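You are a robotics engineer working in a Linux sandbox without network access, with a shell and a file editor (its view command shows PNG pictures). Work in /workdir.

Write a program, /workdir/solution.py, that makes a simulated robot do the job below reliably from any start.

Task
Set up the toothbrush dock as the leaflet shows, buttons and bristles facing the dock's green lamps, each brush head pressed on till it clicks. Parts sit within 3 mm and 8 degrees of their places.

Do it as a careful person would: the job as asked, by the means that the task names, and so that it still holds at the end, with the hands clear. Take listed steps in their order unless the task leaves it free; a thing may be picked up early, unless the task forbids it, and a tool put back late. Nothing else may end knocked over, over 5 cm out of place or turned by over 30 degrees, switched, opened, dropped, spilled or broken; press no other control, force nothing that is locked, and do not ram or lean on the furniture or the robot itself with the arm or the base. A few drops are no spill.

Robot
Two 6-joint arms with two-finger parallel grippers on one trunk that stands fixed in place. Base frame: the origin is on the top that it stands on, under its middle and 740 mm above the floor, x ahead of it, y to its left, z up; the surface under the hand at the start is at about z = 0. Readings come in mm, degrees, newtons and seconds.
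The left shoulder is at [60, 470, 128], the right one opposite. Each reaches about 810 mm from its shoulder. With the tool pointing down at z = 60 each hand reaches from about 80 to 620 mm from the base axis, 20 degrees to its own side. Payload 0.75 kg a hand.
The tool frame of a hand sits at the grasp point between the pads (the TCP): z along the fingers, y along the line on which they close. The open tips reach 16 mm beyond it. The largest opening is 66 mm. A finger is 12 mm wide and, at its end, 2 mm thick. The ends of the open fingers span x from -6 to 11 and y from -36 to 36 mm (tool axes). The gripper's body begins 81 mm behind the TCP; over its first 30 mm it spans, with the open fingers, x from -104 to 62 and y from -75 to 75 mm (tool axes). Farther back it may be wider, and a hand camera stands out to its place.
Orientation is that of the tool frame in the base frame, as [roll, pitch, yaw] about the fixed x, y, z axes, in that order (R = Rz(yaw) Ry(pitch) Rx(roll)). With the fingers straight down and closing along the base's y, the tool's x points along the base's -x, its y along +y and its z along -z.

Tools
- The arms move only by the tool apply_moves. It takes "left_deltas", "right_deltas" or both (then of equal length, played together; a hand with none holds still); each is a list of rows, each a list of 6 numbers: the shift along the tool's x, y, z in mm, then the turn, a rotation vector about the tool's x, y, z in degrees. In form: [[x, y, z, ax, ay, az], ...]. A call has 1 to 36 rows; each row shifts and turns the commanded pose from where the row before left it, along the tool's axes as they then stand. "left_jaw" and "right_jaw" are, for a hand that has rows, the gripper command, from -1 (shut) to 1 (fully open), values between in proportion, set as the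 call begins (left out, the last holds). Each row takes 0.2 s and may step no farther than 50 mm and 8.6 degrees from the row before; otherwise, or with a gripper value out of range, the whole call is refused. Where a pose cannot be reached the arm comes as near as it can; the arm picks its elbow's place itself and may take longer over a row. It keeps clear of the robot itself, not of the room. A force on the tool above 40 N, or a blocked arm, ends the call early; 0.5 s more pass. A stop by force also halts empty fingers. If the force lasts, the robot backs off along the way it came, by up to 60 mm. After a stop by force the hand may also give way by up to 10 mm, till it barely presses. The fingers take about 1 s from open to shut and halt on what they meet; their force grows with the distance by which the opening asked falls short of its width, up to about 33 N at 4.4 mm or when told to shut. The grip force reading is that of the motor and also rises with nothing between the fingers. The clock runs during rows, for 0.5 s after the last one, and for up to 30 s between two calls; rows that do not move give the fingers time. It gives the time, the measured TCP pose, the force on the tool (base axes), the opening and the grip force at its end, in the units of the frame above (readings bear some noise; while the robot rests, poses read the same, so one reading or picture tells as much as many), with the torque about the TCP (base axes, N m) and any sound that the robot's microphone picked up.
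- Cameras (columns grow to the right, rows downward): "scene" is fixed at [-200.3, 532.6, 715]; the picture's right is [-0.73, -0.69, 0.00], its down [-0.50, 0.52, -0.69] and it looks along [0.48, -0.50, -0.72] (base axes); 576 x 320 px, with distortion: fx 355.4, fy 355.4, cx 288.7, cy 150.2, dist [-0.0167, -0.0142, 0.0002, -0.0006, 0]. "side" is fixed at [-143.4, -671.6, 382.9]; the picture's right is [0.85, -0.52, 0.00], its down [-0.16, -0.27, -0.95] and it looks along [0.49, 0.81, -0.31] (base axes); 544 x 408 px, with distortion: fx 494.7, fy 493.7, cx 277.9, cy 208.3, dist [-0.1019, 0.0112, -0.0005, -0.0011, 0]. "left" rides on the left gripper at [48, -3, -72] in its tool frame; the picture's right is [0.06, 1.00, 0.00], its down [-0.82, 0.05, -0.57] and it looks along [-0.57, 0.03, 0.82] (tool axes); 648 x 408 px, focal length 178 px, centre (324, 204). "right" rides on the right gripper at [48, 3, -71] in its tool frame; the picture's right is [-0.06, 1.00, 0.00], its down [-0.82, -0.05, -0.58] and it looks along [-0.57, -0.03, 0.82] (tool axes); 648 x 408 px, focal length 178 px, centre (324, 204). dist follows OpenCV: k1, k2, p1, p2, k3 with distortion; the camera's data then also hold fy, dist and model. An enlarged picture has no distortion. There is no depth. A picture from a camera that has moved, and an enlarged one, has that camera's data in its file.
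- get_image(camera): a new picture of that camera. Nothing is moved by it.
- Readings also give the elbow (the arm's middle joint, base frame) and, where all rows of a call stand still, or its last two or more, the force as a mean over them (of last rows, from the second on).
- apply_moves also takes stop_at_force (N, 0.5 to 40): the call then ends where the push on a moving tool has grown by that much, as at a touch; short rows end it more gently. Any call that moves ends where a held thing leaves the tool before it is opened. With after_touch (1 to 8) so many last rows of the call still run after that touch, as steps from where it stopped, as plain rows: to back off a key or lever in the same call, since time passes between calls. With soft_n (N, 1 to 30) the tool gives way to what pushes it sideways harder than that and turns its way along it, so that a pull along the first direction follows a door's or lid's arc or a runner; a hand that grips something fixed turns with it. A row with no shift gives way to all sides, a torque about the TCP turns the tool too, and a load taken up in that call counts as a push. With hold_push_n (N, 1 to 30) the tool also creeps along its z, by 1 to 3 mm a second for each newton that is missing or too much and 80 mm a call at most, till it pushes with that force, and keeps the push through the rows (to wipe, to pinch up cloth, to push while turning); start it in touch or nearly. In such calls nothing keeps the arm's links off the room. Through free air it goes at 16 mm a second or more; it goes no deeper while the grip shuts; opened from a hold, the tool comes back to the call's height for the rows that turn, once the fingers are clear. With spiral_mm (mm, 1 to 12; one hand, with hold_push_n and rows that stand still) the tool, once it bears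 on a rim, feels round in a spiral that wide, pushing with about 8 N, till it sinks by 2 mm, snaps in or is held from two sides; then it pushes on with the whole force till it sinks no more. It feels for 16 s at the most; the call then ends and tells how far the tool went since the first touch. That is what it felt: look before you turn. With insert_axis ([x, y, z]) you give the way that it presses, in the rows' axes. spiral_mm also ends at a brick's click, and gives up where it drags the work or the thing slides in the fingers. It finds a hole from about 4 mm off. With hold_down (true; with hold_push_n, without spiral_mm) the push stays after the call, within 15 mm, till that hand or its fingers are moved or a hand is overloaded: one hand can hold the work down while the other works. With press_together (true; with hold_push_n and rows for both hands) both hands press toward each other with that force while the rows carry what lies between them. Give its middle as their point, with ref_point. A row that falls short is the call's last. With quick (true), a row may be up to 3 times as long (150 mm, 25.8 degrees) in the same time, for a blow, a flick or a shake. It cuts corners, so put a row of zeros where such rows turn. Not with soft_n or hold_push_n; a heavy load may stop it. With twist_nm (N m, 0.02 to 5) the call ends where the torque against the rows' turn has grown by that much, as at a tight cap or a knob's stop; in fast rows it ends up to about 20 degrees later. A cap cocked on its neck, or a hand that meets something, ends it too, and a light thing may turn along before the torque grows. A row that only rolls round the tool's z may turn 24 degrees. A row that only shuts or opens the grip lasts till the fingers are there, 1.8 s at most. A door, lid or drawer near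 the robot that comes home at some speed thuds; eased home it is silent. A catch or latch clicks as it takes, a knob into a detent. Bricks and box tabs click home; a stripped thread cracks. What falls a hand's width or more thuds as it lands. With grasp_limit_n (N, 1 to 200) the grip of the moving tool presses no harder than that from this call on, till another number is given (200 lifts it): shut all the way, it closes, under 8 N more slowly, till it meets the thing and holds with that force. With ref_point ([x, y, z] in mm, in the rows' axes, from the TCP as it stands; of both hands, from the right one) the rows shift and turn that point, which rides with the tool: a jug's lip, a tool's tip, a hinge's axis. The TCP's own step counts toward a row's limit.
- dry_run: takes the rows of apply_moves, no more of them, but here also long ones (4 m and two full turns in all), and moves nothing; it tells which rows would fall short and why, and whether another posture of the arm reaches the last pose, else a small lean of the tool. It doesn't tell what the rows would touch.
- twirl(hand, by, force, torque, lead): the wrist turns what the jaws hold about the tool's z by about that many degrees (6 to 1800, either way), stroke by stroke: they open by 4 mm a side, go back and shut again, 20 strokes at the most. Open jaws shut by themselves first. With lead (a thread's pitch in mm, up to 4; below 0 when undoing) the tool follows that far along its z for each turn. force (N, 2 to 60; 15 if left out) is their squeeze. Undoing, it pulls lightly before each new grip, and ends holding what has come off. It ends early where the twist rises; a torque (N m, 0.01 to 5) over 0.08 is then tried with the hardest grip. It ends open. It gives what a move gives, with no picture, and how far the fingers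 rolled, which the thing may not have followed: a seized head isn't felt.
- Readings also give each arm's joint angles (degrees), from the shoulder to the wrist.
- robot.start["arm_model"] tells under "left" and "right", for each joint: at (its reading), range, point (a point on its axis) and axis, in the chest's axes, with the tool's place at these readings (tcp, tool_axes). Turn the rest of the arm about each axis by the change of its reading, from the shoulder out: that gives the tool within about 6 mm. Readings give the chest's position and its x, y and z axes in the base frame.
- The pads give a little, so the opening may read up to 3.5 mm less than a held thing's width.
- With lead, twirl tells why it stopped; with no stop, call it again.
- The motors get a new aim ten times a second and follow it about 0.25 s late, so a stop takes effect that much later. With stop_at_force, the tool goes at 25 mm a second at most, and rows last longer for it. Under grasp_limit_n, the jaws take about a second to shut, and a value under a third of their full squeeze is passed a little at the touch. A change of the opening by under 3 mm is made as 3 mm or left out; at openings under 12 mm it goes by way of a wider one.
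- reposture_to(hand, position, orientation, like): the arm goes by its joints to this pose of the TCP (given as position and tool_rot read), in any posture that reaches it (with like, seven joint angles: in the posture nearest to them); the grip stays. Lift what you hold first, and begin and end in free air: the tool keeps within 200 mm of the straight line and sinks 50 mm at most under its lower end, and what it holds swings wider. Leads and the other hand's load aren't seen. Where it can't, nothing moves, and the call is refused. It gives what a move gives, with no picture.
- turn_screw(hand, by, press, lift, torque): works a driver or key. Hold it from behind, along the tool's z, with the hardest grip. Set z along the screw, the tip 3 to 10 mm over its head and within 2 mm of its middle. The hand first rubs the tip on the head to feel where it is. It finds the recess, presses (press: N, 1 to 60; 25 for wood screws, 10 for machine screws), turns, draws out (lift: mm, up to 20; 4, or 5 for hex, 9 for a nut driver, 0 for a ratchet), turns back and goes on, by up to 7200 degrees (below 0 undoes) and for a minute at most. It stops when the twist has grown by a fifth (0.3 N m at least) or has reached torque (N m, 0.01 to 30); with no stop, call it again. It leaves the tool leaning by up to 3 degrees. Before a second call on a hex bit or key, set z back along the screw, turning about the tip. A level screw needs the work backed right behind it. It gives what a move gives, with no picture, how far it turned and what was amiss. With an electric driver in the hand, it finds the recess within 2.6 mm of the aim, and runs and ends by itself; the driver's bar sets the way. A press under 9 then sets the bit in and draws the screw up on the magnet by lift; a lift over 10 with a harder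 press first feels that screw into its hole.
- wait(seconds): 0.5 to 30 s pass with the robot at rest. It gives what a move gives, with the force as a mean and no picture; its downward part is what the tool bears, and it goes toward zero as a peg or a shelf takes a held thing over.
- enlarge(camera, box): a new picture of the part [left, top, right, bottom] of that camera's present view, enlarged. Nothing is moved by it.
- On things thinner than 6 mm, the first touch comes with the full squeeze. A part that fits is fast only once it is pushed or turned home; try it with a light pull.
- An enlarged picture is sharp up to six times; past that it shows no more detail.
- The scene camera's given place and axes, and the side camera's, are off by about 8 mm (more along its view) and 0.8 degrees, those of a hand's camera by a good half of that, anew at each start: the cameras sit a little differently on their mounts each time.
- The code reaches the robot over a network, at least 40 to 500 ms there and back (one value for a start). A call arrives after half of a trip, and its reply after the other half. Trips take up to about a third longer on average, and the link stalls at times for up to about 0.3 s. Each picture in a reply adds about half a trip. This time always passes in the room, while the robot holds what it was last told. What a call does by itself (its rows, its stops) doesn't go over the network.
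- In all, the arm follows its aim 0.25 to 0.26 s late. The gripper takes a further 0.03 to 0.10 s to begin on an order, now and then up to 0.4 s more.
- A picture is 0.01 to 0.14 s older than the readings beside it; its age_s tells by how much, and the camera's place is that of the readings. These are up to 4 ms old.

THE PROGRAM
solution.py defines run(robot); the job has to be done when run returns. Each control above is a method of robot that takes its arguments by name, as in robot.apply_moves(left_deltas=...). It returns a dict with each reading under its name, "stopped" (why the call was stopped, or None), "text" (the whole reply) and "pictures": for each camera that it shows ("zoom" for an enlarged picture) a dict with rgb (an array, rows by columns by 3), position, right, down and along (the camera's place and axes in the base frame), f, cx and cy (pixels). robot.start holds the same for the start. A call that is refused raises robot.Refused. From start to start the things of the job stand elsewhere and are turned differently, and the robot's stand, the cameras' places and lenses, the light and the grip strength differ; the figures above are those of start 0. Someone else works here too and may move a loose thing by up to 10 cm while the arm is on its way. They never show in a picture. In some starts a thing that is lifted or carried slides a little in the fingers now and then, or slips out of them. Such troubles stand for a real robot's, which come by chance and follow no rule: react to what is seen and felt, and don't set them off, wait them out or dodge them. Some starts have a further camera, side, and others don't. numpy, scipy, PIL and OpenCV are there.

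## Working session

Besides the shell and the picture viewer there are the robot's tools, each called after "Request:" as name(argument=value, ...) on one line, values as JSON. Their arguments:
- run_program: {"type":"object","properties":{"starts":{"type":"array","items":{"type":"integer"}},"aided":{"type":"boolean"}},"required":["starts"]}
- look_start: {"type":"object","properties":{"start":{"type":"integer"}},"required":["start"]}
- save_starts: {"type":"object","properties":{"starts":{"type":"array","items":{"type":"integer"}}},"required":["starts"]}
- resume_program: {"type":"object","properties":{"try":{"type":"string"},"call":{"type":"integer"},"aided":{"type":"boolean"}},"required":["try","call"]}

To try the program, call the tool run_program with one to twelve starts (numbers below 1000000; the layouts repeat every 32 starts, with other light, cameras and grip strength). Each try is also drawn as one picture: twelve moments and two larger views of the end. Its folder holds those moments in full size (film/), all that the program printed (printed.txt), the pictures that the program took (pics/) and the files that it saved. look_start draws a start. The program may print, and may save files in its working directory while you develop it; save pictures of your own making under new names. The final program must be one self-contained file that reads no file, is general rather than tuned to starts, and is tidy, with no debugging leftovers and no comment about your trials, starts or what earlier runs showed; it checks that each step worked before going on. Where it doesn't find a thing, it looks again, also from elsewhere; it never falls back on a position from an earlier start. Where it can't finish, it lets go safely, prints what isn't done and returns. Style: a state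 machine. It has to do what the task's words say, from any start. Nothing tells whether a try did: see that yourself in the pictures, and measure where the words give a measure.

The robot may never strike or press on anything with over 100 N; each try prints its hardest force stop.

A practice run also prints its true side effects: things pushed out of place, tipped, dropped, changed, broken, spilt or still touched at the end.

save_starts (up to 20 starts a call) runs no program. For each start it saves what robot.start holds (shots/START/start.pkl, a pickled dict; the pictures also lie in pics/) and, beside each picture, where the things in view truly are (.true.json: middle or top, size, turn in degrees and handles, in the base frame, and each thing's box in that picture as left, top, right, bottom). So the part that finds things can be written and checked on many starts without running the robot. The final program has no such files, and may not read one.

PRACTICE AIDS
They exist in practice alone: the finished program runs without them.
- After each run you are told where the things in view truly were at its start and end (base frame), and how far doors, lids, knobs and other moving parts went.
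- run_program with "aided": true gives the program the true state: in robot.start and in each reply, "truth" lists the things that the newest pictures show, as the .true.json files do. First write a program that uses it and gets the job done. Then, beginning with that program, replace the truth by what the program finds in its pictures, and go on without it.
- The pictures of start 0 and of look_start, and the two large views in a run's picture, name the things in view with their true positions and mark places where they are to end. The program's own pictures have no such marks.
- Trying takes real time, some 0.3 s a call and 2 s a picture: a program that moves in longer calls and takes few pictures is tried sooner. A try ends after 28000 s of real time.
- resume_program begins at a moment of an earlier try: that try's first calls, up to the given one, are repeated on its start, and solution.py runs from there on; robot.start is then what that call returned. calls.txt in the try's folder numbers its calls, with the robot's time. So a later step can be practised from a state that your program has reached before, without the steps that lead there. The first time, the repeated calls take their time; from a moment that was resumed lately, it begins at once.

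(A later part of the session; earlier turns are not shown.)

```bash
cd /workdir/dev && cat m8_job.py | sed -n 371,720p
```

```text
        self.searching = True
        for attempt in range(len(LOOKOUTS)):
            views = self.look_around(attempt)
            trace_views(self, views)  # DEV
            if len(self.eyes.calibration.sightings) < 8:
                self.find_dock_first(views)
                if self.dock.T is None:
                    continue
            for thing in self.sought(MOST_SEARCHES):
                if thing.rests_on in (None, thing.holder) or thing.rests_on.T is not None:
                    self.find(thing, views)
            if not self.sought(MOST_SEARCHES):
                break
        for thing in self.things:
            thing.misses = thing.misses + 1 if thing.T is None else 0
        self.searching = False
        trace_survey(self)  # DEV
        return self.going_on()

    def going_on(self):
        """The state from which to go on after an interruption."""
        if not any(arm.load for arm in self.arms):
            return State.CHOOSE
        if self.step.failures >= MOST_FAILURES + 3:
            return State.LET_GO
        return State.CARRY if self.step.ready and self.carries < 3 and self.step.failures < MOST_FAILURES else State.PUT_ASIDE

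    def planner(self):
        part = self.step.part
        return Planner(self.arms, self.placed(but=part), part, self.step.seat if self.step.ready else None)

    def choose(self):
        """Takes the next step that is open and can be done, and plans the part's next move."""
        for self.step in self.errands[:1]:
            if self.step.part.T is not None and self.step.failures < MOST_FAILURES + 2:
                self.plan = self.planner().best(self.step.barred, aside=True)
                if self.plan:
                    trace_plan(self)  # DEV
                    return State.PICK
        self.errands = []
        for self.step in self.steps:
            step = self.step
            if not step.done and step.failures < MOST_FAILURES and step.part.T is not None and step.ready:
                if step.part.kind == "handle" and not (step.part.sighted or step.front_sought or lies(step.part.T)):
                    return State.FIND_FRONT
                self.plan = self.planner().best(step.barred)
                if self.plan:
                    trace_plan(self)  # DEV
                    return State.PICK
                step.failures += 3
                self.errands = self.errands_to_free(step)
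                if self.errands:
                    return State.CHOOSE
                raise Lost(step.part)
        self.step = self.plan = None
        return State.SURVEY if self.sought(MOST_SEARCHES) else State.VERIFY

    def errands_to_free(self, step):
        """For a part that is hemmed in: the steps of the fewest seated handles or loose heads in its way, and its own; each part goes aside."""
        tall = [other for other in self.steps if other is not step and other.part.T is not None and other.part.kind == ("handle" if other.done else "head")]
        tall.sort(key=lambda other: np.linalg.norm(other.part.T[:2, 3] - carry(step.part.T, step.part.middle)[:2]))
        for count in range(1, min(len(tall), 3) + 1):
            gone = [other.part for other in tall[:count]]
            rest = [(thing, T) for thing, T in self.placed(but=step.part) if thing not in gone]
            if Planner(self.arms, rest, step.part, None).best(aside=True):
                return tall[:count] + [step]
        return []

    def find_front(self):
        """Looks at a handle from one side after the other till its panel shows."""
        step, handle = self.step, self.step.part
        step.front_sought = True
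        (near, far), from_front = self.arms_near(handle.T), set()
        for arm, turn in ((near, 0), (near, 110), (near, -110), (far, 40), (far, 180), (near, 180)):
            if handle.sighted or handle.faced and arm in from_front:
                continue
            if handle.faced:
                from_front.add(arm)
            if self.visit(arm, handle, handle.T, spin(2, 0 if handle.faced else turn) @ -handle.T[:3, 1]):
                self.remeasure(arm, handle, loose_spread(handle.T, 2.5, 3, 0.5, 0.6))
                if handle.faced and step.on_base:
                    self.judge(step, arm)
        return State.CHOOSE

    def see_part(self, cov, most_turn):
        """Measures the part that is to be picked, and tells by how much it is spun; the grasp follows only a slight spin."""
        part, before = self.step.part, self.step.part.T
        self.remeasure(self.plan.arm, part, cov)
        turn = yaw_of(inv(before) @ part.T)
        if lies(part.T) or abs(turn) > most_turn and part.kind != "tray":
            self.plan.tool = upright(0, 0, 0, -turn) @ self.plan.tool
        return abs(turn)

    def pick(self):
        part, plan, arm = self.step.part, self.plan, self.plan.arm
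        stays = self.step.on_base and not self.errands and (part.kind == "head" or self.step.seated and part.faced and abs(self.step.twist) < 25)
        self.step.barred.append((arm, plan.tool))
        self.go(arm, arm.joints_for(shifted(part.T @ plan.tool, RISE_OVER[part.kind] * UP)), plan.opening)
        turn = self.see_part(loose_spread(part.T, 2.5, 3, 0.5, 0.6), 20)
        cost = hand_cost(Space(arm, None, self.placed()), (part.T @ plan.tool)[None], np.array([plan.opening]), 20.0)[0]
        if not np.isfinite(cost) or turn > 20 and not lies(part.T):
            raise Interrupted("the grasp no longer fits")
        arm.slide(*shifted(part.T @ plan.tool, np.outer((RISE_OVER[part.kind] - 8, 10), UP)))
        arm.correct(0.6)
        for _ in range(3):
            arm.settle(part.T @ plan.tool, 0.9)
            self.see_part(loose_spread(part.T, 1.0, 1.5, 0.5, 0.4), 6)
            off = six(inv(part.T @ plan.tool) @ arm.tool)
            trace("grasp off", off)  # DEV
            miss = np.abs(off[:3] / (1.5, 1.0, 2.0)).max()
            if miss < 1:
                break
        if miss > 2.2:
            raise Interrupted("the fingers do not get round the part")
        if stays:
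            self.eyes.measure(arm, self.step.base, loose_spread(self.step.base.T, 1.0, 0.7), self.step.focus)
        arm.set_opening(0.0)
        trace("grip", arm.opening, plan.width)  # DEV
        if not max(plan.width - 5, 0.3) < arm.opening < plan.width + 2.5:
            raise Interrupted("the fingers did not close on the part")
        in_hand = inv(arm.tool) @ part.T
        in_hand[1, 3] -= carry(in_hand, carry(plan.tool, PAD))[1]
        arm.load, arm.in_hand, arm.held_width = part, in_hand, arm.opening
        part.rests_on = part.mark = part.level = None
        self.goal_turn, self.carries = EYE, 0
        if stays:
            plan.spot = None
            return State.PRESS if part.kind == "head" else State.TURN
        self.step.done = self.step.seated = False
        self.rise(arm, CARRY_RISE, 10.0)
        self.see_load(arm)
        self.step.barred.pop()
        part.holder = None
        if not part.faced and plan.spot is None and self.step.failures < MOST_FAILURES // 2:
            self.step.failures += 2
            return State.PUT_ASIDE
        return State.CARRY

    def goal(self):
        """Where the part in the hand is to go."""
        return (self.step.seat if self.plan.spot is None else self.plan.spot) @ self.goal_turn

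    def upward(self):
        return self.step.seat[:3, 2] if self.plan.spot is None else UP

    def aim(self, height):
        """The tool's pose with the part so high over its goal."""
        return shifted(self.goal(), height * self.upward()) @ inv(self.plan.arm.in_hand)

    def height(self):
        """How high the part is over its goal."""
        return (self.step.part.T - self.goal())[:3, 3] @ self.upward()

    def stuck_on(self):
        """Whether the part in the hand is a head so far down its shaft that it would lift the handle."""
        step = self.step
        return step.part.kind == "head" and self.plan.spot is None and step.base.T is not None and self.height() < SHAFT_GRIP

    def carry(self):
        arm, part = self.plan.arm, self.step.part
        self.goal_turn, turns = EYE, likenesses_of(part)
        self.carries += 1
        tools = self.goal() @ turns @ inv(arm.in_hand)
        space = Space(arm, None, self.placed(but=part) + [(part, self.goal())])
        cost = hand_cost(space, tools, np.full(len(tools), self.plan.opening), CARRY_RISE)
        cost += np.linalg.norm((arm.joints_for(tools) - arm.goal) * JOINT_COST, axis=1) / 150
        if not np.isfinite(cost).any():
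            self.carries += 3
            raise Interrupted("the part can't be placed as it is held")
        self.goal_turn = turns[cost.argmin()]
        self.go(arm, arm.joints_for(self.aim(CARRY_RISE)))
        return State.ALIGN if self.plan.spot is None else State.SET_DOWN

    def put_aside(self):
        """Finds a spot on the table for a part that can't go to its seat as it is held."""
        self.step.barred.append((self.plan.arm, self.plan.tool))
        self.plan.spot = self.planner().spot_for(self.plan.arm, self.plan.opening)
        return State.LET_GO if self.plan.spot is None else State.CARRY

    def set_down(self):
        arm = self.plan.arm
        self.eyes.measure_load(arm)
        arm.slide(self.aim(16.0))
        arm.correct(0.6)
        arm.settle(self.aim(6.0), 1.0)
        if not self.lower(1.0, -1.0, -3.0, -5.0, -7.0, -9.0):
            raise Interrupted("the part did not meet the table")
        return State.RELEASE

    def lower(self, *heights):
        """Lowers the part through these heights over its goal till something bears it, and tells whether something does."""
        arm = self.plan.arm
        for height in heights:
            arm.slide(self.aim(height), pace=4.0)
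            trace("lower", height, self.height(), arm.force)  # DEV
            if arm.force[2] > TOUCH or height <= -3 and self.height() > height + 2:
                return True
        return False

    def see_base(self, arm, least):
        """Measures the base, if at least so many points of its outline are in sight."""
        base, focus = self.step.base, self.step.focus
        if self.eyes.shows(arm, arm.q, base, focus) >= least:
            self.remeasure(arm, base, loose_spread(base.T, 1.0, 0.7, 0.5, 0.4), focus)

    def peek(self, arm):
        """Moves aside, and tips the hand, as far as it takes for the camera to see the base past the part in the hand."""
        space, hover, views = self.space(arm), self.aim(CARRY_RISE), []
        asides = np.vstack([[0, 0, 0], around(25, [0], 8), around(50, [0], 8)]) @ self.goal()[:3, :3].T
        for tip, spread in ((0, 1), (14, 1), (0, 2), (28, 1)):
            postures = arm.joints_for(shifted(hover @ step_of((0, 0, 0, 0, tip, 0)), spread * asides + tip * UP))
            for q, aside in zip(postures, spread * np.linalg.norm(asides, axis=1)):
                if joint_room(q) > 0.5 and space.gaps(q[None], arm.opening, load_balls(arm)).min() > 10:
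                    shown = self.eyes.shows(arm, q, self.step.base, self.step.focus)
                    views.append((min(shown, 120) - 0.6 * aside - tip - 100 * (shown < 45), aside + tip, q))
            if any(worth > 10 for worth, _, _ in views):
                break
        worth, way, q = max(views, key=lambda view: view[0], default=(0, 0, None))
        trace("peek", worth, way)  # DEV
        if way:
            self.travel(arm, q)
        return way > 0

    def align(self):
        arm, step = self.plan.arm, self.step
        height, within = ENTRY[step.part.kind] + 4.0, AIM_WITHIN[step.part.kind]
        aside = self.peek(arm)
        if self.see_load(arm) and self.carries < 3:
            return State.CARRY
        self.see_base(arm, 35)
        if aside:
            self.travel(arm, arm.joints_for(self.aim(CARRY_RISE)))
        arm.slide(self.aim(CARRY_RISE), self.aim(height + 10))
        arm.correct(0.6)
        for attempt in range(4):
            arm.settle(self.aim(height), within, arm.in_hand[:3, 3])
            if self.see_load(arm) and self.carries < 3:
                return State.CARRY
            self.see_base(arm, 90)
            off = six(inv(self.goal() @ pose(height * UP)) @ step.part.T)
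            trace("align", attempt, off)  # DEV
            if np.linalg.norm(off[:2]) < within + 0.15 * attempt and abs(off[2]) < 3 and np.abs(off[3:]).max() < 1 + 0.3 * attempt:
                break
        return State.INSERT

    def insert(self):
        kind = self.step.part.kind
        self.lower(ENTRY[kind] - 3.5, ENTRY[kind] - 6.5)
        if self.height() > ENTRY[kind] - 2.7:
            raise Interrupted("the part does not go on")
        if kind == "head":
            return State.PRESS
        self.lower(0.5, -2.5)
        if self.height() > SEATED_WITHIN[kind][0]:
            raise Interrupted("the part does not go down")
        return State.RELEASE

    def press(self):
        """Pushes the head down its shaft, with no more force than keeps it going, till it clicks."""
        arm, seat, force = self.plan.arm, self.goal(), 0.0
        arm.heard_click = False
        while not arm.heard_click and force < MOST_FORCE and carry(inv(seat) @ arm.tool, PAD)[2] > 6.5:
            before = self.height()
            arm.push(self.aim(before - 2.5), -force * seat[:3, 2], seat[:3, 3])
            trace("press", force, six(inv(self.goal()) @ arm.load.T), arm.force, arm.heard_click, carry(inv(seat) @ arm.tool, PAD)[2], arm.opening)  # DEV
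            arm.correct(0.5, arm.joints_for(self.aim(self.height())))
            if self.height() > before - 1.5 and not arm.heard_click:
                force += 2.5
                if force in (7.5, 15.0):
                    self.eyes.measure_load(arm)
        self.step.full_presses += force >= MOST_FORCE
        return State.RELEASE

    def turn(self):
        """Twists a handle on its post till the brush faces the lamps."""
        arm = self.plan.arm
        arm.slide(turned_about(arm.tool_at(arm.goal), self.step.part.T[:3, 3], spin(2, -self.step.twist)), pace=5.0)
        return State.RELEASE

    def release(self):
        arm, step = self.plan.arm, self.step
        arm.relax()
        step.clicked |= arm.heard_click and self.stuck_on()
        height = 0.0 if step.clicked else max(self.height(), 0.0)
        step.part.put(shifted(self.goal(), height * self.upward()) @ upright(0, 0, 0, yaw_of(inv(self.goal()) @ step.part.T)))
        step.part.rests_on = step.base if self.plan.spot is None else None
        step.part.level = None if step.part.rests_on or lies(step.part.T) else 0.0
        step.part.last_view, step.part.sighted, step.front_sought = (arm, arm.q), False, False
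        arm.load, arm.heard_click, self.errands = None, False, self.errands[1:]
        arm.set_opening(self.plan.opening)
        self.rise(arm, RISE_OVER[step.part.kind], 12.0)
        return State.CHECK

    def check(self):
        arm, step = self.plan.arm, self.step
        self.remeasure(arm, step.part, loose_spread(step.part.T, 1.5, 3.0, 1.5, 1.2))
        if self.plan.spot is None:
            self.judge(step, arm)
        if step.seated and step.part.kind == "handle" and not step.part.sighted:
            step.front_sought = True
            self.review(step)
        step.failures += 0 if step.done else 1 if self.plan.spot is None else 0.5
        return State.CHOOSE

    def recover(self):
        """Gets the hands clear after a mishap, and goes on from what is left."""
        for arm in self.arms:
            if arm in self.parked:
                continue
            if arm.dropped:
                self.note_drop(arm)
            if arm.load and self.stuck_on() and self.step.on_base:
                return State.RELEASE
            if not arm.load and self.plan and arm is self.plan.arm and arm.opening < self.plan.opening - 3:
                arm.set_opening(self.plan.opening)
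            self.rise(arm, np.clip(CLEAR_HEIGHT - arm.tool[2, 3], 0, CARRY_RISE if arm.load else 90.0), 12.0)
        return State.SURVEY if self.sought(1) else self.going_on()

    def verify(self):
        """Looks the finished dock over, and opens again any step that no longer holds."""
        self.reviews += 1
        done = [step for step in self.steps if step.done]
        if not done or self.reviews > 3:
            return State.PARK
        for step in done:
            if step.base is self.dock:
                self.review(step)
        return State.PARK if all(step.done for step in done) else State.CHOOSE

    def let_go(self):
        """Lowers a part that can't be put anywhere else till it touches, and opens the fingers."""
        for arm in self.arms:
            if arm.load:
                with suppress(Interrupted):
                    self.rise(arm, -arm.load.T[2, 3], 8.0, stop_at_force=8)
                self.note_drop(arm)
                arm.set_opening(self.plan.opening)
                self.rise(arm, 90.0)
        return State.SURVEY if self.mishaps < MOST_MISHAPS else State.PARK

    def park(self):
        for arm in self.arms:
            self.make_room(arm)
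        return State.DONE


def run(robot):
    Job(robot).run()
```

```bash
cd /workdir/dev && cat m1_kin.py && cat layouts.py && cat t15.py
```

```text
import numpy as np  # BUILD-TOP
import cv2  # BUILD-TOP
from scipy.spatial.transform import Rotation  # BUILD-TOP
# ---------------------------------------------------------------- poses

EYE = np.eye(4)
UP = np.array([0.0, 0.0, 1.0])


def unit(v):
    v = np.asarray(v, float)
    return v / np.maximum(np.linalg.norm(v, axis=-1, keepdims=True), 1e-12)


def wrap(angle):
    return (angle + 180.0) % 360.0 - 180.0


def ramp(x, lo, hi):
    return np.clip((x - lo) / (hi - lo), 0, 1)


def rot(vec):
    """Rotation matrix of a rotation vector in degrees."""
    return cv2.Rodrigues(np.radians(np.asarray(vec, float)))[0]


def spin(axis, angle):
    """Rotation matrices about the x, y or z axis (0, 1, 2) for any array of angles in degrees."""
    angle = np.radians(angle)
    i, j = (axis + 1) % 3, (axis + 2) % 3
    R = np.zeros(np.shape(angle) + (3, 3))
    R[..., axis, axis] = 1
    R[..., i, i] = R[..., j, j] = np.cos(angle)
    R[..., j, i], R[..., i, j] = np.sin(angle), -np.sin(angle)
    return R


def pose(p=(0, 0, 0), R=EYE[:3, :3]):
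    T = np.zeros(np.broadcast_shapes(np.shape(p)[:-1], np.shape(R)[:-2]) + (4, 4))
    T[..., :3, :3], T[..., :3, 3], T[..., 3, 3] = R, p, 1
    return T


def upright(x, y, z, yaw):
    return pose((x, y, z), spin(2, yaw))


def inv(T):
    R = np.swapaxes(T[..., :3, :3], -1, -2)
    return pose(-(R @ T[..., :3, 3:])[..., 0], R)


def carry(T, points):
    points = np.asarray(points, float)
    if T.ndim == 2:
        return points @ T[:3, :3].T + T[:3, 3]
    return points @ np.swapaxes(T[..., :3, :3], -1, -2) + T[..., None, :3, 3]


def shifted(T, d):
    return pose(T[..., :3, 3] + d, T[..., :3, :3])


def turned_about(T, point, R):
    return pose(point, R) @ pose(-np.asarray(point, float)) @ T


def step_of(v):
    """Pose of a shift (mm) and a rotation vector (degrees)."""
    return pose(v[:3], rot(v[3:6]))


def six(T):
    return np.concatenate([T[..., :3, 3], Rotation.from_matrix(T[..., :3, :3]).as_rotvec(degrees=True)], -1)


def yaw_of(T):
    return np.degrees(np.arctan2(T[1, 0] - T[0, 1], T[0, 0] + T[1, 1]))


def lean_of(T):
    return np.degrees(np.arccos(np.clip(T[2, 2], -1, 1)))


def lies(T):
    return lean_of(T) > 40


def swing(a, b):
    """Shortest rotation that takes direction a to direction b."""
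    axis = np.cross(unit(a), unit(b))
    return rot(unit(axis) * np.degrees(np.arctan2(np.linalg.norm(axis), unit(a) @ unit(b))))


def tool_down(heading, tilt=0.0):
    """Fingers down, camera side towards `heading`; a positive tilt swings the fingers to the camera side."""
    return spin(2, heading) @ spin(0, 180.0) @ spin(1, tilt)


def adjoint(T):
    """Carries a small step given in the axes of T into the axes of the frame that T is given in."""
    R, (x, y, z) = T[:3, :3], T[:3, 3]
    A = np.zeros((6, 6))
    A[:3, :3] = A[3:, 3:] = R
    A[:3, 3:] = np.radians(np.array([[0, -z, y], [z, 0, -x], [-y, x, 0]]) @ R)
    return A


def spread_of(*sigmas):
    return np.diag(np.square(np.array(sigmas, float)))


def moved_spread(T, cov):
    A = adjoint(T)
    return A @ cov @ A.T


def mesh(*axes):
    """All combinations of the values on each axis, one flat array an axis."""
    return [a.ravel() for a in np.meshgrid(*[np.asarray(a, float) for a in axes], indexing="ij")]


# ---------------------------------------------------------------- arm kinematics

SHOULDER = {"left": np.array([60.0, 470.0, 128.0]), "right": np.array([60.0, -470.0, 128.0])}
UPPER_ARM, ELBOW_OFFSET, FOREARM, HAND = 300.0, 59.55, 300.0, 199.7
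Q_LOW = np.array([-76.0, -70.0, 14.0, -120.0, 14.0, -172.0])
Q_HIGH = np.array([76.0, 68.0, 160.0, 120.0, 124.0, 172.0])


def chain(side, q):
    """Tool pose, a point on each joint's axis, and the axes, for joint angles in degrees."""
    q = np.asarray(q, float)
    R, p = np.broadcast_to(np.eye(3), q.shape[:-1] + (3, 3)), np.broadcast_to(SHOULDER[side], q.shape[:-1] + (3,))
    points, axes = [], []
    links = ((0, 0, 0), (ELBOW_OFFSET, 0, UPPER_ARM), (0, 0, FOREARM), (0, 0, 0), (0, 0, 0), (0, 0, HAND))
    for joint, (axis, link) in enumerate(zip((2, 1, 1, 2, 1, 2), links)):
        points.append(p)
        axes.append(R[..., axis])
        R = R @ spin(axis, q[..., joint])
        p = p + R @ np.array(link, float)
    return pose(p, R), np.stack(points, -2), np.stack(axes, -2)


def fk(side, q):
    return chain(side, q)[0]


def jacobian(side, q, point):
    """Shift (mm) and turn (degrees) of a point that rides on the tool, in base axes, per degree of each joint."""
    _, points, axes = chain(side, q)
    return np.vstack([np.radians(np.cross(axes, point - points)).T, axes.T])


def ik(side, T):
    """Joint angles with the elbow up and the wrist bent down; beyond the arm's length, the elbow comes out past its limit."""
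    w = T[..., :3, 3] - HAND * T[..., :3, 2] - SHOULDER[side]
    upper = np.hypot(UPPER_ARM, ELBOW_OFFSET)
    span = np.clip(np.linalg.norm(w, axis=-1), 30, upper + FOREARM - 1e-6)
    slope = np.arctan2(np.hypot(w[..., 0], w[..., 1]), w[..., 2])
    first = slope - np.arccos((upper ** 2 + span ** 2 - FOREARM ** 2) / (2 * upper * span))
    second = slope + np.arccos((FOREARM ** 2 + span ** 2 - upper ** 2) / (2 * FOREARM * span))
    turn, lift = np.arctan2(w[..., 1], w[..., 0]), first - np.arctan2(ELBOW_OFFSET, UPPER_ARM)
    M = spin(1, -np.degrees(second)) @ spin(2, -np.degrees(turn)) @ T[..., :3, :3]
    return np.degrees(np.stack([turn, lift, second - lift, np.arctan2(M[..., 1, 2], M[..., 0, 2]),
                                np.arccos(np.clip(M[..., 2, 2], -1, 1)), np.arctan2(M[..., 2, 1], -M[..., 2, 0])], -1))


def joint_room(q):
    """Degrees left to the nearest working limit of a joint, or till the wrist is too near the turret's axis."""
    lift, fore = np.radians(q[..., 1]), np.radians(q[..., 1] + q[..., 2])
    out = UPPER_ARM * np.sin(lift) + ELBOW_OFFSET * np.cos(lift) + FOREARM * np.sin(fore)
    return np.minimum(np.minimum(q - Q_LOW, Q_HIGH - q).min(-1), (out - 100) / 8)


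def weight_torques(side, q):
    """Rough torque (N m) of the arm's own weight about each joint."""
    T, points, axes = chain(side, q)
    torque = np.zeros(np.shape(q))
    for mass, centre, joints in ((0.8, points[..., 1:3, :].mean(-2), 2), (0.7, points[..., 2:4, :].mean(-2), 3),
                                 (0.9, T[..., :3, 3] - 115 * T[..., :3, 2], 6)):
        lever = centre[..., None, :] - points[..., :joints, :]
        torque[..., :joints] += (np.cross(lever, -0.00981 * mass * UP) * axes[..., :joints, :]).sum(-1)
    return torque


import json,glob,pickle,numpy as np
def layout(i):
    th={}
    for f in glob.glob(f'/workdir/shots/{i}/pics/*.true.json'):
        for t in json.load(open(f))['things']:
            th[(t['name'],tuple(t['centre']))]=t
    out={'heads':[]}
    for (n,c),t in sorted(th.items()):
        n=n.replace('toothbrush ','').replace(' name ring','').replace(' handle','').replace('drip ','')
        v=np.array([c[0],c[1],t['yaw']])
        if n=='brush head': out['heads'].append(v)
        else: out[n]=v
    return out
if __name__=='__main__':
    SL=np.array([60,470]);SR=np.array([60,-470])
    def d(p): return f"{np.hypot(*(p[:2]-SL)):.0f}/{np.hypot(*(p[:2]-SR)):.0f}"
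    for i in range(32):
        L=layout(i); D=L['dock']; a=np.radians(D[2]); ax=np.array([np.cos(a),np.sin(a)])
        posts=[D[:2]+ax*k*56 for k in (-1,0,1)]
        print(i,'posts',*[d(p) for p in posts],'| tray',d(L['tray']),'| hnd',d(L['pink']),d(L['black']),'| ring',*[d(L[k]) for k in ('yellow','green','orange')],'| head',*[d(h) for h in L['heads'][::2]])
import sys,time,pickle
from m6_space import *
from layouts import layout
np.set_printoptions(precision=0,suppress=True,linewidth=200)
class R: pass
def world(i):
    L=layout(i); r=R(); r.start=pickle.load(open(f'../shots/{i}/start.pkl','rb')); arms=[Arm(r,s) for s in('left','right')]
    def up(v,z=0): return upright(v[0],v[1],z,v[2])
    dock=make_dock(); dock.T=up(L['dock']); tray=make_tray(); tray.T=up(L['tray'])
    block,board=make_holders(); block.T=up(L['handle block'])
    hs=L['heads']; board.T=up(L['peg board']) if 'peg board' in L else up(np.r_[np.mean(hs,0)])
    leaf=make_leaflet(); leaf.T=up(L.get('leaflet',(600,50,-90)))
    H=[make_handle(c) for c,_ in BRUSHES]; G=[make_ring(c) for _,c in BRUSHES]; B=[make_head(k) for k in range(3)]
    for t in H: t.T=up(L[COLOUR_NAMES[t.stuff]],5)
    for t in G: t.T=up(L[COLOUR_NAMES[t.stuff]])
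    for t,s in zip(B,board.slots): t.T=board.T@s
    return arms,dock,tray,H,G,B,[dock,tray,block,board,leaf,make_pole()]+H+G+B
if __name__=='__main__':
  for i in map(int,sys.argv[1:]):
    arms,dock,tray,H,G,B,things=world(i); out=[]; t0=time.time()
    jobs=[(tray,dock.T@pose((0,POST_Y,DOCK_TOP)))]
    for P,z in((H,0),(G,SHOULDER_TOP),(B,COLLAR_TOP)):
        jobs+=[(P[k],dock.T@pose(((k-1)*POST_PITCH,POST_Y,DOCK_TOP+TRAY_FLOOR+z))) for k in(1,0,2)]
    for part,seat in jobs:
        txt=''
        for leg in range(3):
            others=[(t,t.T) for t in things if t is not part]
            p=Planner(arms,others,part,seat).best()
            if p is None: txt+='NONE'; break
            tool=part.T@p.tool; lean=180-lean_of(tool); txt+=f"{p.arm.side[0]}{lean:.0f}({p.cost:.0f})"
            if p.spot is None: break
            part.T=p.spot; txt+='>'
        part.T=seat; out.append(txt)
    print(i,*out,f'{time.time()-t0:.0f}s',flush=True)
```

```bash
cd /workdir/dev && cat m6_space.py
```

```text
from m5_arm import *  # BUILD-DROP
from scipy.sparse.csgraph import dijkstra  # BUILD-TOP
# ---------------------------------------------------------------- free space and ways through it

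FINGER_LEVELS = (2.0, 10.0, 20.0, 32.0, 46.0, 62.0, 80.0)   # mm from the tips
TIP_BALLS = 12
HAND_BALLS = np.array([(x, y, -97, 17) for x in (-10, 10) for y in (-59, -35, -12, 12, 35, 59)] + [(-36, y, -98, 18) for y in (-14, 14)]
                      + [(52, 0, -81, 20), (-58, 0, -108, 23), (-78, 0, -123, 29), (-45, 0, -132, 20), (0, 0, -135, 34), (0, 0, -172, 36), (0, 0, -205, 40)], float)
JOINT_COST = np.array([1.0, 1.0, 0.8, 0.4, 0.4, 0.3])
FAR = 60.0


def hand_balls(opening):
    """Balls that fill the hand, in the tool's frame; those of the fingertips come first."""
    balls = []
    for up in FINGER_LEVELS:
        radius = min(0.9 + 0.175 * up, 12.5)
        for x in np.linspace(-1.4 - 0.36 * min(up, 66) + radius, 8.6 + 0.2 * min(up, 66) - radius, 3):
            balls += [(x, s * (opening / 2 + 0.1 * up + radius), 16 - up, radius) for s in (-1, 1)]
    return np.vstack([balls, HAND_BALLS])


def link_points(arm, q):
    """Shoulder, elbow and wrist."""
    return carry(arm.base, chain(arm.side, arm.bent(q))[1][..., 1:4, :])


def arm_rods(arm):
    """Rods that fill an arm: foot, turret, upper arm, forearm and hand."""
    shoulder, elbow, wrist = link_points(arm, arm.goal)
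    foot, hand = shoulder * (1, 1, 0), carry(arm.tool_at(arm.goal), (0, 0, -50))
    return [(foot, foot + 45 * UP, 112), (foot, shoulder, 65), (shoulder, elbow, 55), (elbow, wrist, 50), (wrist, hand, 95)]


class Space:
    """The room that one arm has among the things and the other arm."""

    def __init__(self, arm, other, placed, floor=0.0):
        self.arm, self.floor = arm, floor
        placed = [(piece, T @ offset) for thing, T in placed for piece, offset in thing.pieces]
        self.boxes = [(inv(T @ place), half) for thing, T in placed for place, half in thing.boxes]
        self.rods = [(*carry(T, [a, b]), r) for thing, T in placed for a, b, r in thing.rods]
        self.rods += [(a, b, r + 20) for a, b, r in arm_rods(other)] if other else []
        self.own_base = arm_rods(arm)[:2]

    def gaps(self, q, opening, load=np.zeros((0, 4)), tips_may_touch=False):
        """For each set of joint angles, the gap to the table and to each obstacle."""
        balls = np.vstack([hand_balls(opening), load])
        shoulder, elbow, wrist = np.moveaxis(link_points(self.arm, q), -2, 0)
        links = [elbow + k * (wrist - elbow) for k in (0, 0.2, 0.4, 0.6, 0.8)] + [shoulder + k * (elbow - shoulder) for k in (0.5, 0.75)]
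        points = np.concatenate([carry(self.arm.tool_at(q), balls[:, :3]), np.stack(links, 1)], 1)
        radii = np.concatenate([balls[:, 3], (52, 45, 40, 40, 40, 45, 48)])
        heights = (points[..., 2] - radii)[:, TIP_BALLS if tips_may_touch else 0:-2]
        gaps = [heights.min(1) - self.floor] + [self._to_rod(points[:, :-7], radii[:-7], *rod) for rod in self.own_base]
        return np.minimum(np.column_stack(gaps + self._to_obstacles(points, radii)), FAR)

    def room_for(self, points, radii):
        """The least gap between each set of balls and the obstacles."""
        return np.min(self._to_obstacles(points, radii), 0)

    def _to_obstacles(self, points, radii):
        gaps = []
        low, high = points.min((0, 1)) - FAR - 50, points.max((0, 1)) + FAR + 50
        for back, half in self.boxes:
            local = np.abs(carry(back, points)) - half
            gaps.append((np.sqrt(np.square(np.maximum(local, 0)).sum(-1)) - radii).min(1))
        for a, b, r in self.rods:
            near = (np.minimum(a, b) - r < high).all() and (np.maximum(a, b) + r > low).all()
            gaps.append(self._to_rod(points, radii, a, b, r) if near else np.full(len(points), FAR))
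        return gaps

    @staticmethod
    def _to_rod(points, radii, a, b, r):
        d = points - a
        along = d @ (b - a)
        share = np.clip(along / ((b - a) @ (b - a)), 0, 1)
        square = np.einsum("ijk,ijk->ij", d, d) - 2 * share * along + share ** 2 * ((b - a) @ (b - a))
        return (np.sqrt(np.maximum(square, 0)) - r - radii).min(1)

    def route(self, start, end, opening, load=np.zeros((0, 4))):
        """A list of joint angles that leads from start to end, as wide of everything as it can, or None."""
        nodes = np.vstack([start, end, self._by_ways(start, end)])
        room = self.gaps(nodes, opening, load)
        for margin in (30.0, 18.0, 10.0):
            keep = room.min(1) >= margin
            keep[:2] = True
            path = self._search(nodes[keep], room[:2], margin, opening, load)
            if path is not None:
                return path
        return None

    def _by_ways(self, start, end):
        shares, rises, outwards = mesh((0, 0.2, 0.5, 0.8, 1), (25, 70, 130, 200), (-130, -60, 0, 70))
        tools = self.arm.tool_at(start + shares[:, None] * (end - start))
        radial = unit((tools[:, :3, 3] - SHOULDER[self.arm.side]) * (1, 1, 0))
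        regular = self.arm.joints_for(shifted(tools, rises[:, None] * UP + outwards[:, None] * radial))
        dice = np.random.default_rng(0)
        mixed = start + dice.random((90, 6)) * (end - start) + dice.normal(size=(90, 6)) * (10, 14, 18, 6, 12, 20) - (0, 12, 8, 0, 0, 0)
        nodes = np.vstack([regular, mixed])
        nodes = nodes[joint_room(nodes) > 0.5]
        leans = self.arm.tool_at(np.vstack([start, end, nodes]))[:, 2, 2]
        return nodes[leans[2:] < max(leans[0], leans[1], -0.85) + 0.05]

    def _search(self, nodes, end_room, margin, opening, load):
        cost = np.linalg.norm((nodes[:, None] - nodes[None]) * JOINT_COST, axis=2) + 6.0
        checked = set()
        for _ in range(70):
            total, before = dijkstra(cost, indices=0, return_predecessors=True)
            if not np.isfinite(total[1]):
                return None
            order = [1]
            while order[0] != 0:
                order.insert(0, before[order[0]])
            for a, b in zip(order, order[1:]):
                if (a, b) not in checked:
                    sweep = np.abs(nodes[b] - nodes[a]) @ (8, 8, 7, 4, 5, 2)
                    shares = np.linspace(0, 1, 3 + int(sweep / 22))
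                    needed = margin
                    for node, gone in ((a, shares), (b, 1 - shares)):
                        if node < 2:
                            needed = np.minimum(needed, end_room[node] - 2.5 + 0.06 * sweep * gone[:, None])
                    if (self.gaps(nodes[a] + shares[:, None] * (nodes[b] - nodes[a]), opening, load) < needed).any():
                        cost[a, b] = cost[b, a] = 0
                        break
                    checked.add((a, b))
            else:
                return list(nodes[order[1:]])
        return None


def posture_cost(q):
    """Dislike of joint limits and of a stretched arm; infinite out of reach."""
    room = joint_room(q)
    cost = 3 * ramp(room, 7, 0) ** 2 + 3 * ramp(q[..., 2], 45, 14) ** 2
    return np.where(room > 0.6, cost, np.inf)


# ---------------------------------------------------------------- grasps

PAD = np.array([3.6, 0.0, 12.0])   # middle of the pads' ends, in the tool's frame
LENS = np.array([48.0, 0.0, -72.0])
TILTS = (0, -10, 10, -20, 20, -28, 28, -35, 35, -41, 41, 47)


class Grasps:
    """Ways to hold a thing: tool poses in its frame, the widths held, the openings to come with, and their drawbacks."""

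    def __init__(self, R, points, width, opening, cost):
        self.tools = pose(points - R @ PAD, R)
        self.width, self.opening, self.cost = (np.broadcast_to(v, len(R)).astype(float) for v in (width, opening, cost))

    def __add__(self, other):
        for name in ("tools", "width", "opening", "cost"):
            setattr(self, name, np.concatenate([getattr(self, name), getattr(other, name)]))
        return self


def pads_above(clear, tilt):
    """Height of the pads when the lowest corner of the fingertips is just clear of a level."""
    return clear + (16 - PAD[2]) * np.cos(np.radians(tilt)) + 5 * np.abs(np.sin(np.radians(tilt)))


def grasps_of(thing, T):
    """All grasps worth trying on a thing that lies or stands like this."""
    if thing.kind == "tray":
        return tray_grasps()
    if lies(T):
        return lying_grasps(thing, T)
    heading, tilt = mesh(np.arange(-180, 180, 10), TILTS)
    R, off_front = tool_down(heading, tilt), np.abs(wrap(heading + 90))
    if thing.kind == "ring":
        pads = np.outer(pads_above(1.8, tilt), UP)
        return Grasps(R, pads, 23.0, 40.0, 0.0) + Grasps(R, pads, 23.0, 28.0, 12.0)
    if thing.kind == "head":
        pads = np.outer(pads_above(14.0, tilt), UP)
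        along_bristles = np.abs(unit(pads + R @ (LENS - PAD) - CUP_MIDDLE)[:, 1])   # seen that way, the head doesn't show its turn
        return Grasps(R, pads, 15.0, 36.0, 0.6 * along_bristles + 14 * ramp(along_bristles, 0.55, 0.9))
    over_button = np.abs(off_front - 90) < 49
    return Grasps(R, np.outer(pads_above(106.0, tilt), UP), 26.5, 44.0, np.where(over_button, np.inf, 3.0 * (off_front > 90) + np.abs(np.sin(np.radians(off_front)))))


def lying_grasps(thing, T):
    """Grasps from above on a round part that has fallen over: slanting ones to stand it up, steep ones to move it."""
    turn, tilt, roll = mesh((0, 180), (37, 42, 47, 52, 60, 70, 80, 90, 100, 115, 130), (0, -11, 11, -22, 22))
    height, width = {"handle": (np.where(tilt < 65, 120.0, 75.0), 26.5), "head": (0 * tilt + 20.0, 14.5), "ring": (pads_above(1.8, tilt), 23.0)}[thing.kind]
    R = tool_down(np.degrees(np.arctan2(-T[2, 1], -T[2, 0])) + turn + roll, np.where(turn == 0, tilt, -tilt))
    opening = width + np.where(roll == 0, 18.0, 10.0)
    depth = np.minimum(0.06 * width, width / 2 - 4.5 - opening / 2 * np.abs(np.sin(np.radians(roll))))   # of the pads, past the axis
    return Grasps(R, np.outer(height, UP) + depth[:, None] * R[:, :, 2] * (1, 1, 0), width, opening, (roll / 7) ** 2)


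def laid_flat(thing, down):
    """The pose in which a round thing lies on the table, its middle over the origin, on the side that a direction in its frame points to."""
    R = spin(0, -90.0) @ spin(2, np.degrees(np.arctan2(down[0], down[1])))
    return pose(thing.size[0] / 2 * UP - R @ thing.middle, R)


def tray_grasps():
    x, heading, tilt = mesh((0, -20, 20, -45, 45, -70, 70), (0, 180), TILTS)
    grasps = Grasps(tool_down(heading, tilt), np.column_stack([x, 0 * x, pads_above(3.5, tilt)]), 56.0, FULL_OPENING, (x / 22) ** 2)
    x, y, heading, tilt = mesh((0, -35, 35, -70, 70), (-26.8, 26.8), (0, 180), TILTS)
    grasps += Grasps(tool_down(heading, tilt), np.column_stack([x, y, pads_above(4.5, tilt)]), 2.5, 20.0, 25 + (x / 22) ** 2)
    x, heading, tilt = mesh((-84.8, 84.8), (-90, 90), TILTS)
    return grasps + Grasps(tool_down(heading, tilt), np.column_stack([x, 0 * x, pads_above(4.5, tilt)]), 2.5, 20.0, 45.0)


# ---------------------------------------------------------------- choosing arm, grasp and, where needed, a place to put a part down on the way

RISE_OVER = {"tray": 60.0, "handle": 88.0, "ring": 60.0, "head": 88.0}   # lift that clears a part, or takes it clear of its seat
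RELAY_COST = 9.0


def likenesses_of(thing):
    """The turns about its axis that leave a thing as it was."""
    return pose(R=spin(2, np.arange(0.0, 360.0, {"ring": 10, "tray": 180}.get(thing.kind, 360))))


def lean_cost(tools):
    return (np.degrees(np.arccos(np.clip(-tools[..., 2, 2], -1, 1))) / 15) ** 2


def reach_cost(arm, tools, rise):
    return posture_cost(arm.joints_for(tools)) + 0.3 * posture_cost(arm.joints_for(shifted(tools, rise * UP))) + lean_cost(tools)


def hand_cost(space, tools, openings, rise):
    """Cost of having the open hand at each of these poses; infinite where it doesn't fit or reach."""
    cost = reach_cost(space.arm, tools, rise)
    for opening in np.unique(openings):
        rows = np.flatnonzero((openings == opening) & np.isfinite(cost))
        if len(rows):
            gaps = space.gaps(space.arm.joints_for(tools[rows]), opening, tips_may_touch=True)
            cost[rows] += np.where(gaps.min(1) < 1.5, np.inf, (6 * ramp(gaps, 18, 0) ** 3).sum(1))
    return cost


class Plan:
    """One move of a part by one arm: to its seat, or else to a spot on the table."""

    def __init__(self, cost, arm, grasps, k, spot=None):
        self.cost, self.arm, self.spot = cost, arm, spot
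        self.tool, self.width, self.opening = grasps.tools[k], grasps.width[k], grasps.opening[k]


class Planner:
    def __init__(self, arms, others, part, seat):
        self.arms, self.others, self.part, self.seat = arms, others, part, seat
        self.rise = RISE_OVER[part.kind]

    def space(self, arm, T):
        return Space(arm, None, self.others + [(self.part, T)])

    def costs_at(self, arm, T, grasps, rows=slice(None)):
        return hand_cost(self.space(arm, T), T @ grasps.tools[rows], grasps.opening[rows], self.rise)

    def seat_costs(self, arm, grasps):
        """For each grasp, the cost at the seat, with the part turned in the best of the ways that look alike."""
        if self.seat is None:
            return grasps.cost
        cost = self.costs_at(arm, self.seat, grasps) + grasps.cost
        keys = [list(zip(map(np.ndarray.tobytes, (turn @ grasps.tools).round(3) + 0.0), grasps.opening)) for turn in likenesses_of(self.part)]
        known = dict(zip(keys[0], cost))
        return np.min([[known.get(key, np.inf) for key in twins] for twins in keys], 0)

    def best(self, barred=(), aside=False):
        """The cheapest plan, or None, to the seat or else just aside; barred lists (arm, tool pose in the part's frame) that did not work."""
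        grasps, picks, plans = grasps_of(self.part, self.part.T), {}, []
        for arm in self.arms:
            picks[arm] = self.costs_at(arm, self.part.T, grasps) + 0.3 * grasps.cost
            for tool in [tool for who, tool in barred if who is arm]:
                picks[arm] += 20.0 * (np.abs(grasps.tools - tool)[:, :3, :3].max((1, 2)) < 0.3)
            if np.isfinite(picks[arm]).any():
                total = picks[arm] + (np.inf if aside else self.seat_costs(arm, grasps))
                plans.append(Plan(total.min(), arm, grasps, total.argmin()))
        least = min(cost.min() for cost in picks.values())
        if plans and min(plan.cost for plan in plans) > least + RELAY_COST:
            standing = grasps_of(self.part, EYE)
            seats = {arm: self.seat_costs(arm, standing) for arm in self.arms}
            plans += self.relays(grasps, picks, EYE, standing, seats)
            if lies(self.part.T) and self.part.kind != "ring":
                then = min(cost.min() for cost in seats.values()) + RELAY_COST + lean_cost(grasps.tools)
                plans += self.relays(grasps, picks, laid_flat(self.part, -self.part.T[2, :3]), grasps, dict.fromkeys(self.arms, then))
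        return min((plan for plan in plans if np.isfinite(plan.cost)), key=lambda plan: plan.cost, default=None)

    def free_spots(self, rest):
        """Poses on the table where the part, in this way of resting, is clear of everything, and how crowded they are."""
        x, y, yaw = mesh(np.arange(100, 470, 35), np.arange(-385, 390, 35), np.arange(0, 360, 360 if self.part.kind == "ring" else 30))
        spots = pose(np.column_stack([x, y, 0 * x]), spin(2, yaw)) @ rest
        room = Space(self.arms[0], None, self.others).room_for(carry(spots, self.part.balls[:, :3]), self.part.balls[:, 3])
        return spots[room > 18], 3 * ramp(room[room > 18], FAR, 18) ** 2

    def spot_for(self, arm, opening):
        """The best spot for the part as the arm now holds it, upright if that can be done, or None."""
        spot = self._spot_for(arm, opening, EYE)
        if spot is None and self.part.kind != "tray":
            spot = self._spot_for(arm, opening, laid_flat(self.part, arm.in_hand[2, :3]))
        return spot

    def _spot_for(self, arm, opening, rest):
        spots, crowding = self.free_spots(rest)
        tools = spots @ inv(arm.in_hand)
        hope = reach_cost(arm, tools, self.rise) + crowding + np.linalg.norm(spots[:, :3, 3] - self.part.T[:3, 3], axis=1) / 100
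        rows = np.argsort(hope)[:25]
        cost = [hope[k] + hand_cost(self.space(arm, spots[k]), tools[k, None], np.array([opening]), self.rise)[0] for k in rows]
        return spots[rows[np.argmin(cost)]] if np.isfinite(cost).any() else None

    def relays(self, grasps, picks, rest, later, later_costs):
        """Plans that put the part down on the way, given each arm's costs of taking it now and of going on with the later grasps."""
        spots, crowding = self.free_spots(rest)
        legs = [[self._leg(arm, held, costs[arm], spots) for arm in self.arms] for held, costs in ((grasps, picks), (later, later_costs))]
        hope = crowding + sum(np.min([leg[-1] for leg in pair], 0) for pair in legs)
        plans, tried = [], []
        for s in np.argsort(hope):
            if not np.isfinite(hope[s]) or len(tried) > 40 or any(plan.cost < hope[s] + RELAY_COST + 1.5 for plan in plans):
                break
            if sum(np.array_equal(spots[s, :3, 3], place) for place in tried) >= 3:
                continue
            tried.append(spots[s, :3, 3])
            first, second = ([(cost + self.costs_at(arm, spots[s], held, rows), arm, rows) for arm, held, rows, cost, _ in pair if len(rows)] for pair in legs)
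            total, arm, rows = min(first, key=lambda leg: leg[0].min())
            plans.append(Plan(total.min() + min(leg[0].min() for leg in second) + crowding[s] + RELAY_COST, arm, grasps, rows[total.argmin()], spots[s]))
        return plans

    def _leg(self, arm, grasps, cost, spots):
        """The most promising grasps for one leg of a relay, and the least that the leg may cost at each spot."""
        rows = np.argsort(cost)[:min(48, np.isfinite(cost).sum())]
        rows = rows[::1 + len(rows) // 25]
        hope = (reach_cost(arm, spots[:, None] @ grasps.tools[rows], self.rise) + cost[rows]).min(1) if len(rows) else np.full(len(spots), np.inf)
        return arm, grasps, rows, cost[rows], hope
```

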